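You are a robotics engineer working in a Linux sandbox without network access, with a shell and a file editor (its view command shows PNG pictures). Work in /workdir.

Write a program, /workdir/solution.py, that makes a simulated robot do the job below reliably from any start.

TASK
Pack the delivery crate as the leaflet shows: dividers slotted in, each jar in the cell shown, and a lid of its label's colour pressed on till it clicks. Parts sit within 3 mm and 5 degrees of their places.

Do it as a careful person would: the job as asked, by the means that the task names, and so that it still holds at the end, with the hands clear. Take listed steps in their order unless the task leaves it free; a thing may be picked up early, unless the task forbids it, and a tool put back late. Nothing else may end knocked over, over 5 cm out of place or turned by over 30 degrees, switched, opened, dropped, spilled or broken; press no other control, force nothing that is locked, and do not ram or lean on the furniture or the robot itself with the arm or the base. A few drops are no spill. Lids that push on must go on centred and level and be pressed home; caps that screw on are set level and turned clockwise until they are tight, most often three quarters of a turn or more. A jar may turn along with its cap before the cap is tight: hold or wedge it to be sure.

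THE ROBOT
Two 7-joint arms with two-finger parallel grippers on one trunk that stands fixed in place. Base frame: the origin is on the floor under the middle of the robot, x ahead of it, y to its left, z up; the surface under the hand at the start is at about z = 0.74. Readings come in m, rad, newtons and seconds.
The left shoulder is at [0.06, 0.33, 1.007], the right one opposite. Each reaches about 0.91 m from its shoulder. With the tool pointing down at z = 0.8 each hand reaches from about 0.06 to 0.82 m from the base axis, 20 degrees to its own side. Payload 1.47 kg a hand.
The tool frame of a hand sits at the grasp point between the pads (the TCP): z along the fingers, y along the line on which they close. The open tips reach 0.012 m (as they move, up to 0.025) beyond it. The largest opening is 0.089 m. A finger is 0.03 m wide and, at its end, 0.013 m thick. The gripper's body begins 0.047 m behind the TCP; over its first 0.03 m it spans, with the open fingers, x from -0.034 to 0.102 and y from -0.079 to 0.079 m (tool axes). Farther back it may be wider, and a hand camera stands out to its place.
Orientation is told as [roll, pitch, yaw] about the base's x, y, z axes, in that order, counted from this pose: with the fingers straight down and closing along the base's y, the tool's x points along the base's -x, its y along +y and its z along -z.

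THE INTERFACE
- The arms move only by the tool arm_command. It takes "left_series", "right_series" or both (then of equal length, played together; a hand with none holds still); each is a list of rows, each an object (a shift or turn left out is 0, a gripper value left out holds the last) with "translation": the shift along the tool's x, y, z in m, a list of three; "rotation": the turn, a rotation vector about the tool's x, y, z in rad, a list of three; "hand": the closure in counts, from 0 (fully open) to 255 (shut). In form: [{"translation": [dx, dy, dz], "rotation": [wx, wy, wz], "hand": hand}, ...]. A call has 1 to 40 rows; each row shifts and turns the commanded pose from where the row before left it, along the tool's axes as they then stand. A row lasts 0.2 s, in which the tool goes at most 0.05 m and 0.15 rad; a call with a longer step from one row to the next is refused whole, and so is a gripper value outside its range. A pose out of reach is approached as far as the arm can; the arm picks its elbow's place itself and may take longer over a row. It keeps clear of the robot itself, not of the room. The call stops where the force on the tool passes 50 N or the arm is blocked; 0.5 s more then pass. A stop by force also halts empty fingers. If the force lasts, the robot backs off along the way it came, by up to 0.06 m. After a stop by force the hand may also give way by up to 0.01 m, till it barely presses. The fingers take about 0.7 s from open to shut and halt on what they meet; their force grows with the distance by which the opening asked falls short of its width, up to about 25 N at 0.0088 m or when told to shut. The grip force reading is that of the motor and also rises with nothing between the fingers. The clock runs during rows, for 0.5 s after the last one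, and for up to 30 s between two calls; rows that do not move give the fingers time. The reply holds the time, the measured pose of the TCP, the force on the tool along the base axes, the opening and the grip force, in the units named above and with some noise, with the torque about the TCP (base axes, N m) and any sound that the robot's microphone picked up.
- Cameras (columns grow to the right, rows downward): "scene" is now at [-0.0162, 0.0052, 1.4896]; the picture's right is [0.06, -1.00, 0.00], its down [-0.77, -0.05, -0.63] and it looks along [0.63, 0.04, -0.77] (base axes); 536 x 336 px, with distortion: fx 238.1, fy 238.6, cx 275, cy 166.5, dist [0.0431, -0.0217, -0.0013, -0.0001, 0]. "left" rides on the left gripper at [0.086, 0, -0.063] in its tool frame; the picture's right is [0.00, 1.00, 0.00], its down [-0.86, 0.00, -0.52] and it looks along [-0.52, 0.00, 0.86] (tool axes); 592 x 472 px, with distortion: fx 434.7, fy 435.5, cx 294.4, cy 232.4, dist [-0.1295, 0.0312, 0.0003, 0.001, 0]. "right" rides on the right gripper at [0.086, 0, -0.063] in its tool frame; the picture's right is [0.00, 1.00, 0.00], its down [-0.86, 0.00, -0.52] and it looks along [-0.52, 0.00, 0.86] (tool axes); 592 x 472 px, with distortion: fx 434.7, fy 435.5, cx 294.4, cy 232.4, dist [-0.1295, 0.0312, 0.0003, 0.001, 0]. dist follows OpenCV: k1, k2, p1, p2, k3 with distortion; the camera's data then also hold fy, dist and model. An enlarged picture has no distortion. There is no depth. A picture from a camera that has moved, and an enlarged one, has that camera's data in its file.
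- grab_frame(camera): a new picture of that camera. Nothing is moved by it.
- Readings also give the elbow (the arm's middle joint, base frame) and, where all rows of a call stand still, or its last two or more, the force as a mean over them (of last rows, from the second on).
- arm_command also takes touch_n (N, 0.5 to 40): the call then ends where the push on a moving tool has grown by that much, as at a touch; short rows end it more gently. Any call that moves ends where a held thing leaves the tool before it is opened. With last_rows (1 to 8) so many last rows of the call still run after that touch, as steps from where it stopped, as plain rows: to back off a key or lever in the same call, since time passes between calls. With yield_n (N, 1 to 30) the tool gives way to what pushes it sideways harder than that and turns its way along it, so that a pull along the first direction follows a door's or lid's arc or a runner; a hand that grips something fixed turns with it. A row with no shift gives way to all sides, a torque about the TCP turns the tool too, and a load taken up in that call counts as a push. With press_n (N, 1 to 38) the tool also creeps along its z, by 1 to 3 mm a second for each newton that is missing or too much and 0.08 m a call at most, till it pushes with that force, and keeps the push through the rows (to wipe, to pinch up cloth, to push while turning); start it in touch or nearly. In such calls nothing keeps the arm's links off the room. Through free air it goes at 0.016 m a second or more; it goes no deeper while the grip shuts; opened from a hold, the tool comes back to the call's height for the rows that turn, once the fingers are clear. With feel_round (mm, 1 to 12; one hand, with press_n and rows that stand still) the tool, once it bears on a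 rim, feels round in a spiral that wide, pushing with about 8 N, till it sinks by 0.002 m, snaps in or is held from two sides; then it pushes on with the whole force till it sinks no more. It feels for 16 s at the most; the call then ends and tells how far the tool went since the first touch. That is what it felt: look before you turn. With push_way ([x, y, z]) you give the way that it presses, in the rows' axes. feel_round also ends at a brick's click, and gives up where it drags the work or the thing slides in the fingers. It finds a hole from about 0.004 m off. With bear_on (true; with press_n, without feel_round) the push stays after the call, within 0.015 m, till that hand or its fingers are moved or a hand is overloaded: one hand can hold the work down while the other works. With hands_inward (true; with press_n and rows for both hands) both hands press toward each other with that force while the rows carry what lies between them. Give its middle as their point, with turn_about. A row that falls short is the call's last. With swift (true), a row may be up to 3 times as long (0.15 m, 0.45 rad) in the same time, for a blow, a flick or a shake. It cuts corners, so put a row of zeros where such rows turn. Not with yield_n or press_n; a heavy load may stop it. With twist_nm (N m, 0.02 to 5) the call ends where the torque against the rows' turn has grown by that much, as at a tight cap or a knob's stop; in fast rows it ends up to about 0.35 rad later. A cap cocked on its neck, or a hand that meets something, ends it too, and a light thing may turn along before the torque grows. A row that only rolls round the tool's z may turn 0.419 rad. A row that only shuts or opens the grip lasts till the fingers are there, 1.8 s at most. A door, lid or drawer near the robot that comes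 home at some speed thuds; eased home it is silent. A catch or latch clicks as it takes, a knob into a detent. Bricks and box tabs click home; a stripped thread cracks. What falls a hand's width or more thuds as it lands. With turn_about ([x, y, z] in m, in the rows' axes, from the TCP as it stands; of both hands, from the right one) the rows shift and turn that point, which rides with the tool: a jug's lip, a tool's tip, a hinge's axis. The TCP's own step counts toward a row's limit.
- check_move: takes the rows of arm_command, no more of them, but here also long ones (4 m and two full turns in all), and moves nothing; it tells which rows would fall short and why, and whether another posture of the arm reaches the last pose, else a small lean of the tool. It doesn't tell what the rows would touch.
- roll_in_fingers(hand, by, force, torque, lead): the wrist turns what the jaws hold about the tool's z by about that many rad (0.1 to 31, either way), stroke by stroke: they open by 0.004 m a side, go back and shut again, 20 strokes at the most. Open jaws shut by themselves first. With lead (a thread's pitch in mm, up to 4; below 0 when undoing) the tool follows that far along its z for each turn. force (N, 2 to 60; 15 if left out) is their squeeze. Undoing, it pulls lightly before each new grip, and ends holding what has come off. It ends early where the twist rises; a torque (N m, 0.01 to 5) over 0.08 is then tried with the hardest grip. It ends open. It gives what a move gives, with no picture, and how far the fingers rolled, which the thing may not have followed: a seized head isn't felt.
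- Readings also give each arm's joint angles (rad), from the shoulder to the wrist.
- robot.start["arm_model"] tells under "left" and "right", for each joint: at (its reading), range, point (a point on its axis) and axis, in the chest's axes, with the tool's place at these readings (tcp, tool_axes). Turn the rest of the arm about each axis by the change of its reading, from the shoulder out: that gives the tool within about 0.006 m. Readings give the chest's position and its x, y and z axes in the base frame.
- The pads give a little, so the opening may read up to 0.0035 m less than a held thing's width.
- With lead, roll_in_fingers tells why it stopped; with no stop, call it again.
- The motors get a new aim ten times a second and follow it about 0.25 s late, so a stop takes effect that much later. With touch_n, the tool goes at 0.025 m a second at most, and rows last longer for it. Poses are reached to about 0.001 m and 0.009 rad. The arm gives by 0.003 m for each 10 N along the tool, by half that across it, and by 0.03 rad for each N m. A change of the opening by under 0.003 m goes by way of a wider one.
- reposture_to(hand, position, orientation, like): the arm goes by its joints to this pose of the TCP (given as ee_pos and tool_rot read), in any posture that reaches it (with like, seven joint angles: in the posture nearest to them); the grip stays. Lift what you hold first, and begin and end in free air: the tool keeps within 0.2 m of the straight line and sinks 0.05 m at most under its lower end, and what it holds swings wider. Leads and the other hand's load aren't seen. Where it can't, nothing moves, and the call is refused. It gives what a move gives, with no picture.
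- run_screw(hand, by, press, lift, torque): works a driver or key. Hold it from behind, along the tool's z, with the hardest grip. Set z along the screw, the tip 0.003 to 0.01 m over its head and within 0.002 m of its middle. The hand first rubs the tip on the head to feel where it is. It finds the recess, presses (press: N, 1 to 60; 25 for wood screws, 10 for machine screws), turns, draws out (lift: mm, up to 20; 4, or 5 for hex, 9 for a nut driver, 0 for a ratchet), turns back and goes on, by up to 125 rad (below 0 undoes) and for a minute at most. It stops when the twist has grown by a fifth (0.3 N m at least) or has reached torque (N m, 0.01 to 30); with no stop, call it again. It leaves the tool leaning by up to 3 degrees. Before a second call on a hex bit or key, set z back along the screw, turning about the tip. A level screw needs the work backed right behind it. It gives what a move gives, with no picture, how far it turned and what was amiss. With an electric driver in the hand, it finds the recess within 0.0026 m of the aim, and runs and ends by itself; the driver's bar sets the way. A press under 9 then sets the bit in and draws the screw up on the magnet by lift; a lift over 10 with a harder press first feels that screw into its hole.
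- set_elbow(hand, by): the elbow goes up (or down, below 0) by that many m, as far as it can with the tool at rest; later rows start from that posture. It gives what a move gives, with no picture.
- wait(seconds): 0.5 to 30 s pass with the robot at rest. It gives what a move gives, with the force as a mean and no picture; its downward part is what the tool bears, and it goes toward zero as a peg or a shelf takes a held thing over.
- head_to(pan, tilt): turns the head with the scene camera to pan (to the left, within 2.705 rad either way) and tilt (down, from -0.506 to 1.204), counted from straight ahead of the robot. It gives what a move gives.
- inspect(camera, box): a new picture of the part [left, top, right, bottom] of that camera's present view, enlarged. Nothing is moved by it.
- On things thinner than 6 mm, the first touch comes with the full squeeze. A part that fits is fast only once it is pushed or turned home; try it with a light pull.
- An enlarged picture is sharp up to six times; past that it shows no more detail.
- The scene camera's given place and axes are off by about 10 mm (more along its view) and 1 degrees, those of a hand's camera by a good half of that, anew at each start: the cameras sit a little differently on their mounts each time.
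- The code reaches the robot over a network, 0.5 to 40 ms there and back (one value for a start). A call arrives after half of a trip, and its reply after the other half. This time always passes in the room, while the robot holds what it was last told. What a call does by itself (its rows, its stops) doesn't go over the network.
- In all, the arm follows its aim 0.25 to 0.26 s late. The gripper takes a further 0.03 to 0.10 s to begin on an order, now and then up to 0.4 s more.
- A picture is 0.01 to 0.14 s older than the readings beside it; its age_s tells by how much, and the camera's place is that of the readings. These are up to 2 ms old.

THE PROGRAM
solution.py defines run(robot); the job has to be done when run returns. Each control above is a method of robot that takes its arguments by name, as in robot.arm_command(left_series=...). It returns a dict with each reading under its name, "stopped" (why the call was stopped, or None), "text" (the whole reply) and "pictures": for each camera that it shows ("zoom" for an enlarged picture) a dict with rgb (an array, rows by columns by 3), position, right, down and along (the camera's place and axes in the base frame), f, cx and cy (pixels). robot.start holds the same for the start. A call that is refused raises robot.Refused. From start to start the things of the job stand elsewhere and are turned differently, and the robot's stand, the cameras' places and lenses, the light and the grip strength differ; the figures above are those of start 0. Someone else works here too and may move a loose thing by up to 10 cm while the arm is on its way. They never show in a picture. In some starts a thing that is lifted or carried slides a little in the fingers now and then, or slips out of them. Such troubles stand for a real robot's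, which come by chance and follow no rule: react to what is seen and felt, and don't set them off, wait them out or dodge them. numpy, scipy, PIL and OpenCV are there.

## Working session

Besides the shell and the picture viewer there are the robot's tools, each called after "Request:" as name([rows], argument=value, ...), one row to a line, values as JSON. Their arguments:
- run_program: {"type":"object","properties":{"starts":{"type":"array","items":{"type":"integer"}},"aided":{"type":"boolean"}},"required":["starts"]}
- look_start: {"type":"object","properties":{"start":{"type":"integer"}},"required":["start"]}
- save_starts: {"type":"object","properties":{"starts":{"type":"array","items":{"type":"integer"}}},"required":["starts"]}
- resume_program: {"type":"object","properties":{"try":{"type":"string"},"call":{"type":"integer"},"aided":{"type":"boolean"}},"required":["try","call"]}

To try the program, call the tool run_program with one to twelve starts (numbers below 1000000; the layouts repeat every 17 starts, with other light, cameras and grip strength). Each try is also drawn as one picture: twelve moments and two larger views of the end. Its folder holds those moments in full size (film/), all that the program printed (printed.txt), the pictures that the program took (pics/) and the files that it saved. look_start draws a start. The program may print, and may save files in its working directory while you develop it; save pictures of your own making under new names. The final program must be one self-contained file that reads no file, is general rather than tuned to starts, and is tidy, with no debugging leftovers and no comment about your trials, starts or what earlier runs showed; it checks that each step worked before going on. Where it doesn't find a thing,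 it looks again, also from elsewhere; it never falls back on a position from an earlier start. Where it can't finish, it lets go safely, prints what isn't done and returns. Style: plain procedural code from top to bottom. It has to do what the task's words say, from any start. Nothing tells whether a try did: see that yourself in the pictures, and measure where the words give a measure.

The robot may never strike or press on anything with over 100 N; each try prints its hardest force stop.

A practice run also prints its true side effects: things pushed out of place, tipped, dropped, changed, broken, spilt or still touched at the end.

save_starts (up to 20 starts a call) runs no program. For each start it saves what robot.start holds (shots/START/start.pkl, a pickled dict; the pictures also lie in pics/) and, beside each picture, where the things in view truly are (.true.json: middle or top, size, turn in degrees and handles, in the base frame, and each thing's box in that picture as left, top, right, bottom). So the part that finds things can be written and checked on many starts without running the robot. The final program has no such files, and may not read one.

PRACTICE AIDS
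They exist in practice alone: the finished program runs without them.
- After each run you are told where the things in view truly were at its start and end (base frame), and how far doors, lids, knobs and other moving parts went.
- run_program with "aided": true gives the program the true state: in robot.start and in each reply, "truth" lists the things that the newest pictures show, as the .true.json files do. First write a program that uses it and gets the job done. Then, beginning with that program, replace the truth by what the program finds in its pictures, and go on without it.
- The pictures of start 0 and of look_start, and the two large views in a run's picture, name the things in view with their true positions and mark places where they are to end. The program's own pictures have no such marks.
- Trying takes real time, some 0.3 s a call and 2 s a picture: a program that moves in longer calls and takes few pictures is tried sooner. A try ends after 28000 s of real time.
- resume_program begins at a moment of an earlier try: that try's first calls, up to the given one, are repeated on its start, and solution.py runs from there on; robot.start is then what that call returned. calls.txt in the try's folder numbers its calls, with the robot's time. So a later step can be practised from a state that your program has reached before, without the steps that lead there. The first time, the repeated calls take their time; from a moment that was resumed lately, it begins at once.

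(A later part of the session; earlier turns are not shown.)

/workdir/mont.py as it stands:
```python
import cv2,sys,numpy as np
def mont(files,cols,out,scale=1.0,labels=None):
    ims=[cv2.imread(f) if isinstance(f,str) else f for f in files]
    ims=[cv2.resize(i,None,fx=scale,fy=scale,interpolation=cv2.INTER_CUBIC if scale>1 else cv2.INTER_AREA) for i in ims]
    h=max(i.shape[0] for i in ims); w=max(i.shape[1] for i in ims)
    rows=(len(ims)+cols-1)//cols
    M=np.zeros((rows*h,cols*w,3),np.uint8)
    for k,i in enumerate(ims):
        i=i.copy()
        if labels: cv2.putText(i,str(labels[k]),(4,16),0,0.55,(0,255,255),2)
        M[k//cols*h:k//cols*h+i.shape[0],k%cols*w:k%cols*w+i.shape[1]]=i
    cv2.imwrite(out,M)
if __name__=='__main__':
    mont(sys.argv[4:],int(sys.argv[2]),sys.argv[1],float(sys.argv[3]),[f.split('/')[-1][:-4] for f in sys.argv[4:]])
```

View /workdir/tmp/ends.png

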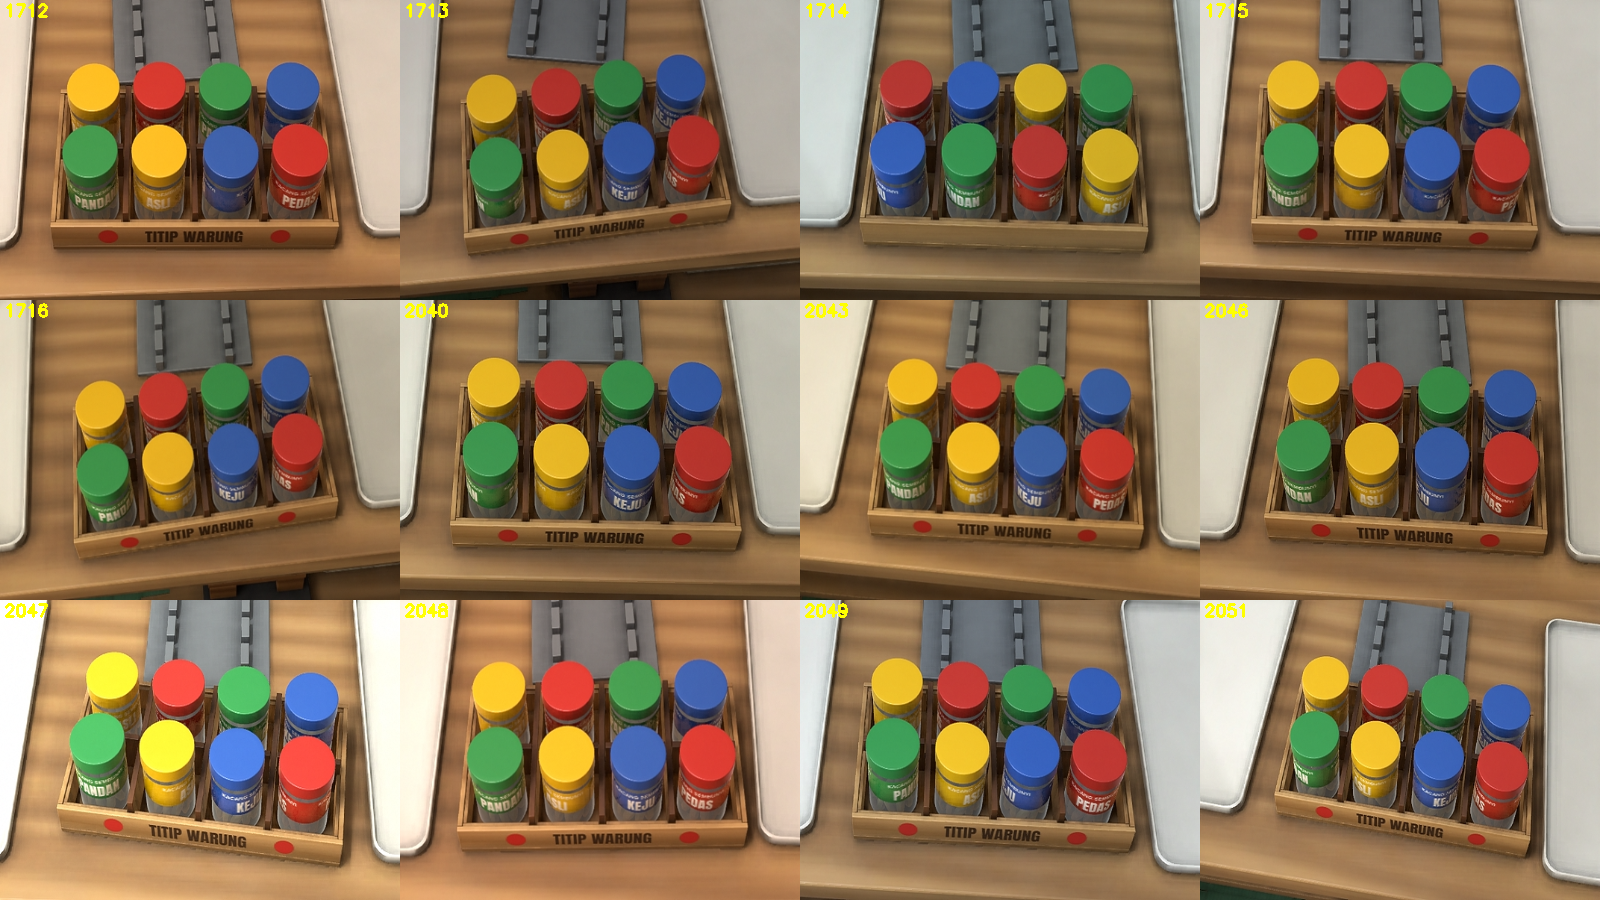

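View /workdir/tmp/a.png

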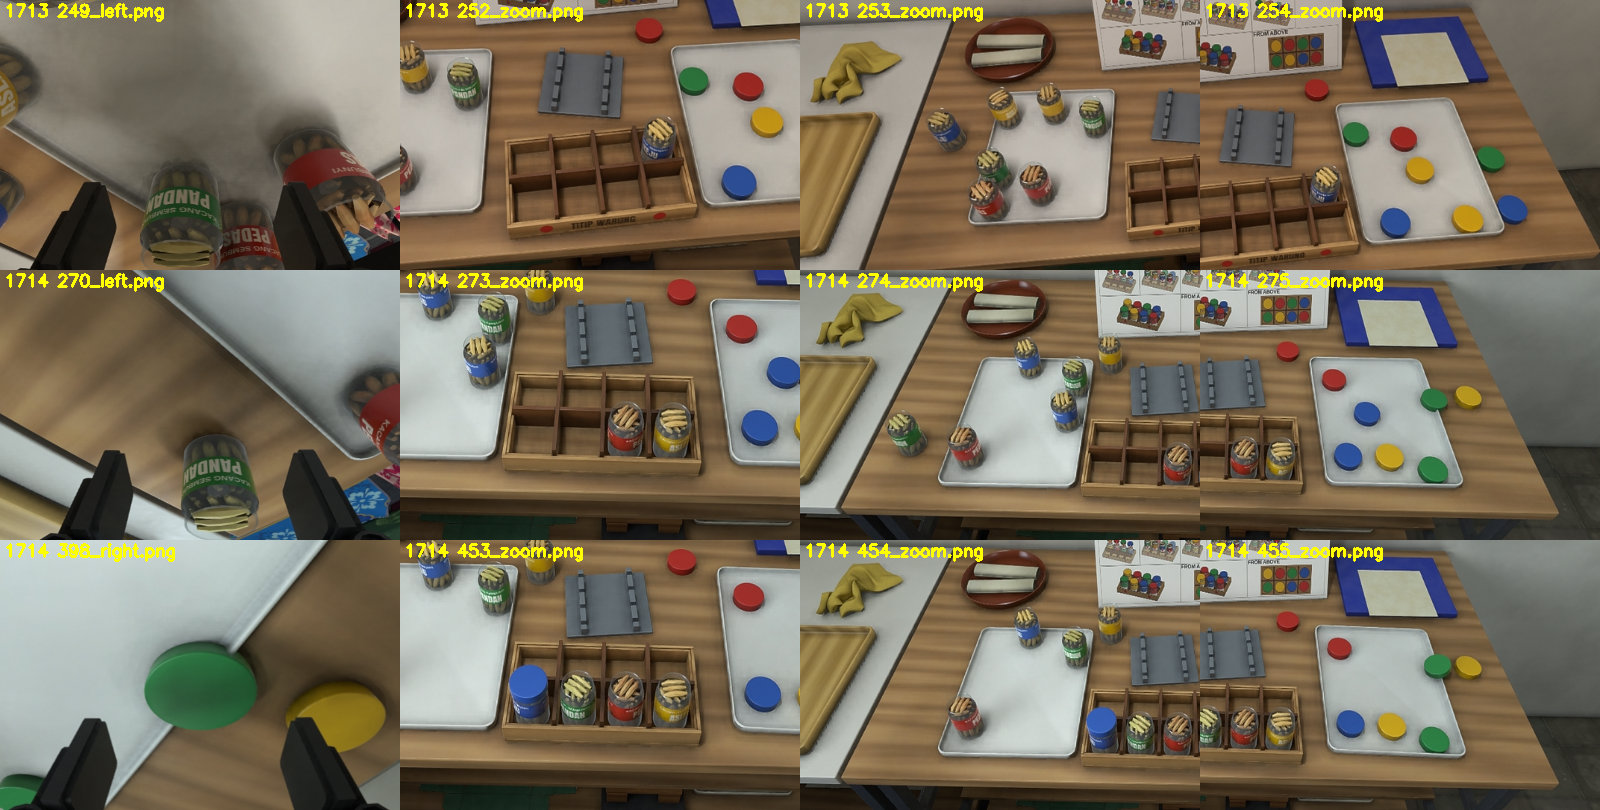

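View /workdir/tmp/b.png

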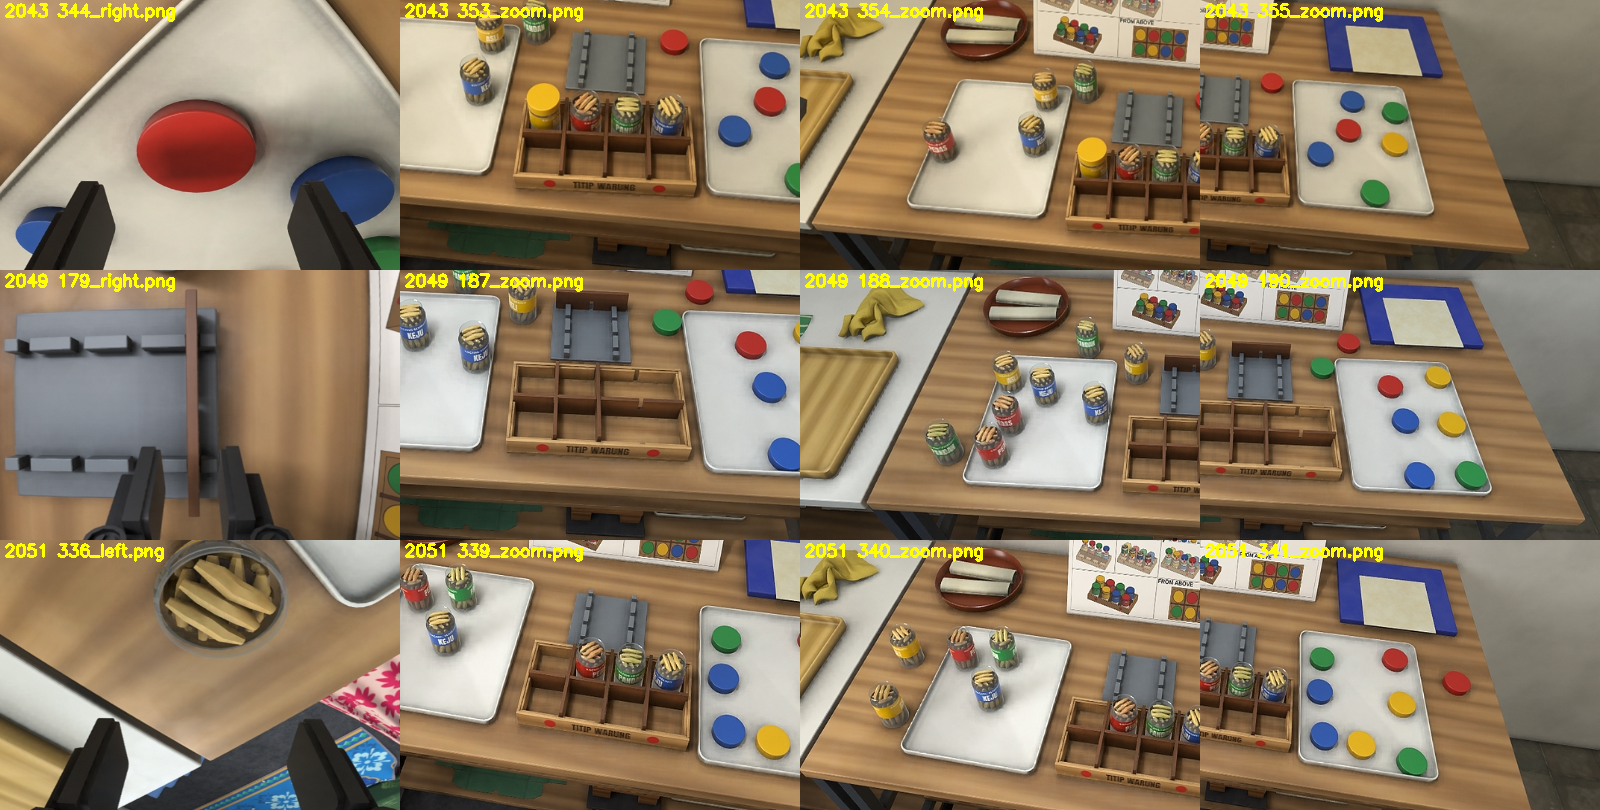

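```bash
cd /workdir; python3 - <<'EOF'
import glob,re
def seq(d):
    L=[l.split() for l in open(d+'/calls.txt') if l.strip()]
    return L,''.join({'arm_command':'.','inspect':'Z','grab_frame':'g','reposture_to':'r','set_elbow':'e'}.get(l[3],'?') for l in L)
L,s=seq('/workdir/runs/040_start1712')
for i in range(0,len(s),150): print(i,L[i][1],s[i:i+150])
print('zooms on their own (a second try with a part in hand):')
for d in sorted(glob.glob('/workdir/runs/040_*')):
    L,s=seq(d)
    print(d[-4:],[m.start()+2 for m in re.finditer(r'[.r]Z\.',s) if m.start()>60])
EOF
sed -n '/^def press_on/,/^def jar_under/p' solution.py | head -5; grep -nE "^\s*#" solution.py | wc -l; grep -nEi "#.*(start [0-9]|trial|earlier run|try [0-9]|debug|TODO)" solution.py
```

```text
0 3.6 ..rZ...g.g.g.g.g.r.g.g.g.g.g.rZZZZZZ...g...g....g.g......g...gr......gZrrrr............gZ...g...gr......gZr............Z...gZrrrr..............Z...gZr
150 315.3 rrr............gZ...g...gr......gZr............Z...gZr...........gZ.g...gr......gZrr............Z...gZr..............Z...gZrr............Z...gZrrrr...
300 611.5 .........Z...gZr............Z...gZrr.............Z....Z...gZr...........gZ...r.g...gr.......Zgr.rrrr.....gZ.g...gr.....Zgr.r.....gZ.g...gr.....Zgr.r..
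450 911.2 ...gZ.g.....gr.....Zgr.rr.......gZ..g...gr........gZr.r......gZ....gr....r.......gZ...gr....rr.....gZ....g...gr......gZr.rrrr......gZ...g...gr........
600 1187.5 gZr.r......gZ...g.....gr......gZr.rrrr......gZ..g...gr.....Zgr.rrrr.....gZ.g...gr......rr.....g...gr.......Zgr.r.....gZ.g...gr.......Zgr.r.....gZ.g...
750 1479.0 gr.......Zgr.rrrr.....gZ....g...r..r....g...r..r......g.....r..r....g...gr......gZr.r......gZ...g...gr........gZr.r......gZ.g...r..r....g...r.....g...
900 1828.0 r.....g...gr.......r.....g...gr......gZr.rr..rr......gZ...gr....r.....gZ...g...gr......gZr.rrrr..r......Z.gZ....gZr.r......gZ.ZZ
zooms on their own (a second try with a part in hand):
1712 [120, 144, 198, 247, 268, 288, 310, 329, 350, 355, 1005]
1713 [233]
1714 [254, 424, 528]
1715 []
1716 []
2040 [413, 602]
2043 [326, 427]
2046 []
2047 []
2048 [373]
2049 [174, 197, 662]
2051 [78, 189, 320]
def press_on(robot, place, again):
    """Sets the held lid level on the middle of its jar and presses it home."""
    hand, jar, seat = known["held"]["hand"], jar_under(place), frame(UP * LID_SEAT)
    if again:
        measure(robot, OTHER[hand], jar)
51
```

```bash
cd /workdir; python3 - <<'EOF'
import glob,cv2,sys
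sys.path.insert(0,'.')
from mont import mont
d='runs/040_start1712'
L=[l.split() for l in open(d+'/calls.txt') if l.strip()]
idx=[i+1 for i,l in enumerate(L) if l[3] in('inspect','grab_frame')]
fs=sorted([f for f in glob.glob(d+'/pics/*.png') if not f.split('/')[-1].startswith('000')],key=lambda f:int(f.split('/')[-1].split('_')[0]))
P=dict(zip(idx,fs))
pick=[c for c in idx if 225<=c<=375 and (c in (247,288,329,355) or 'zoom' not in P[c])][:12]
mont([cv2.resize(cv2.imread(P[c]),(400,300)) for c in pick],4,'tmp/a.png',1.0,[str(c) for c in pick])
EOF
cmp solution.py tmp/final_040.py && echo final in place
```

```text
final in place
```

View /workdir/tmp/a.png

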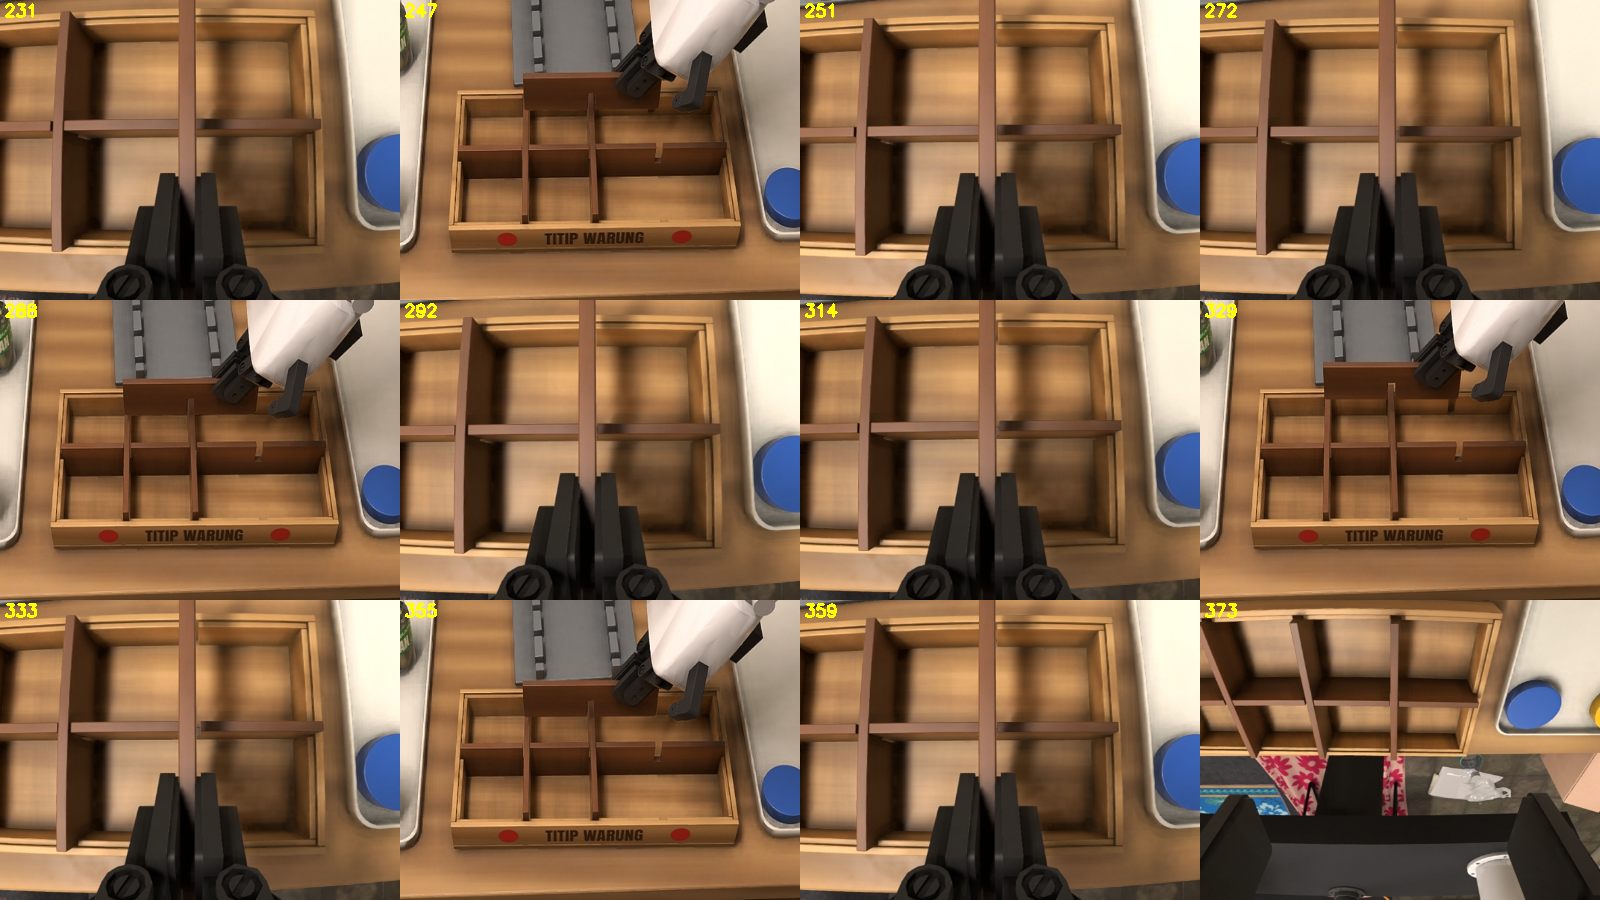

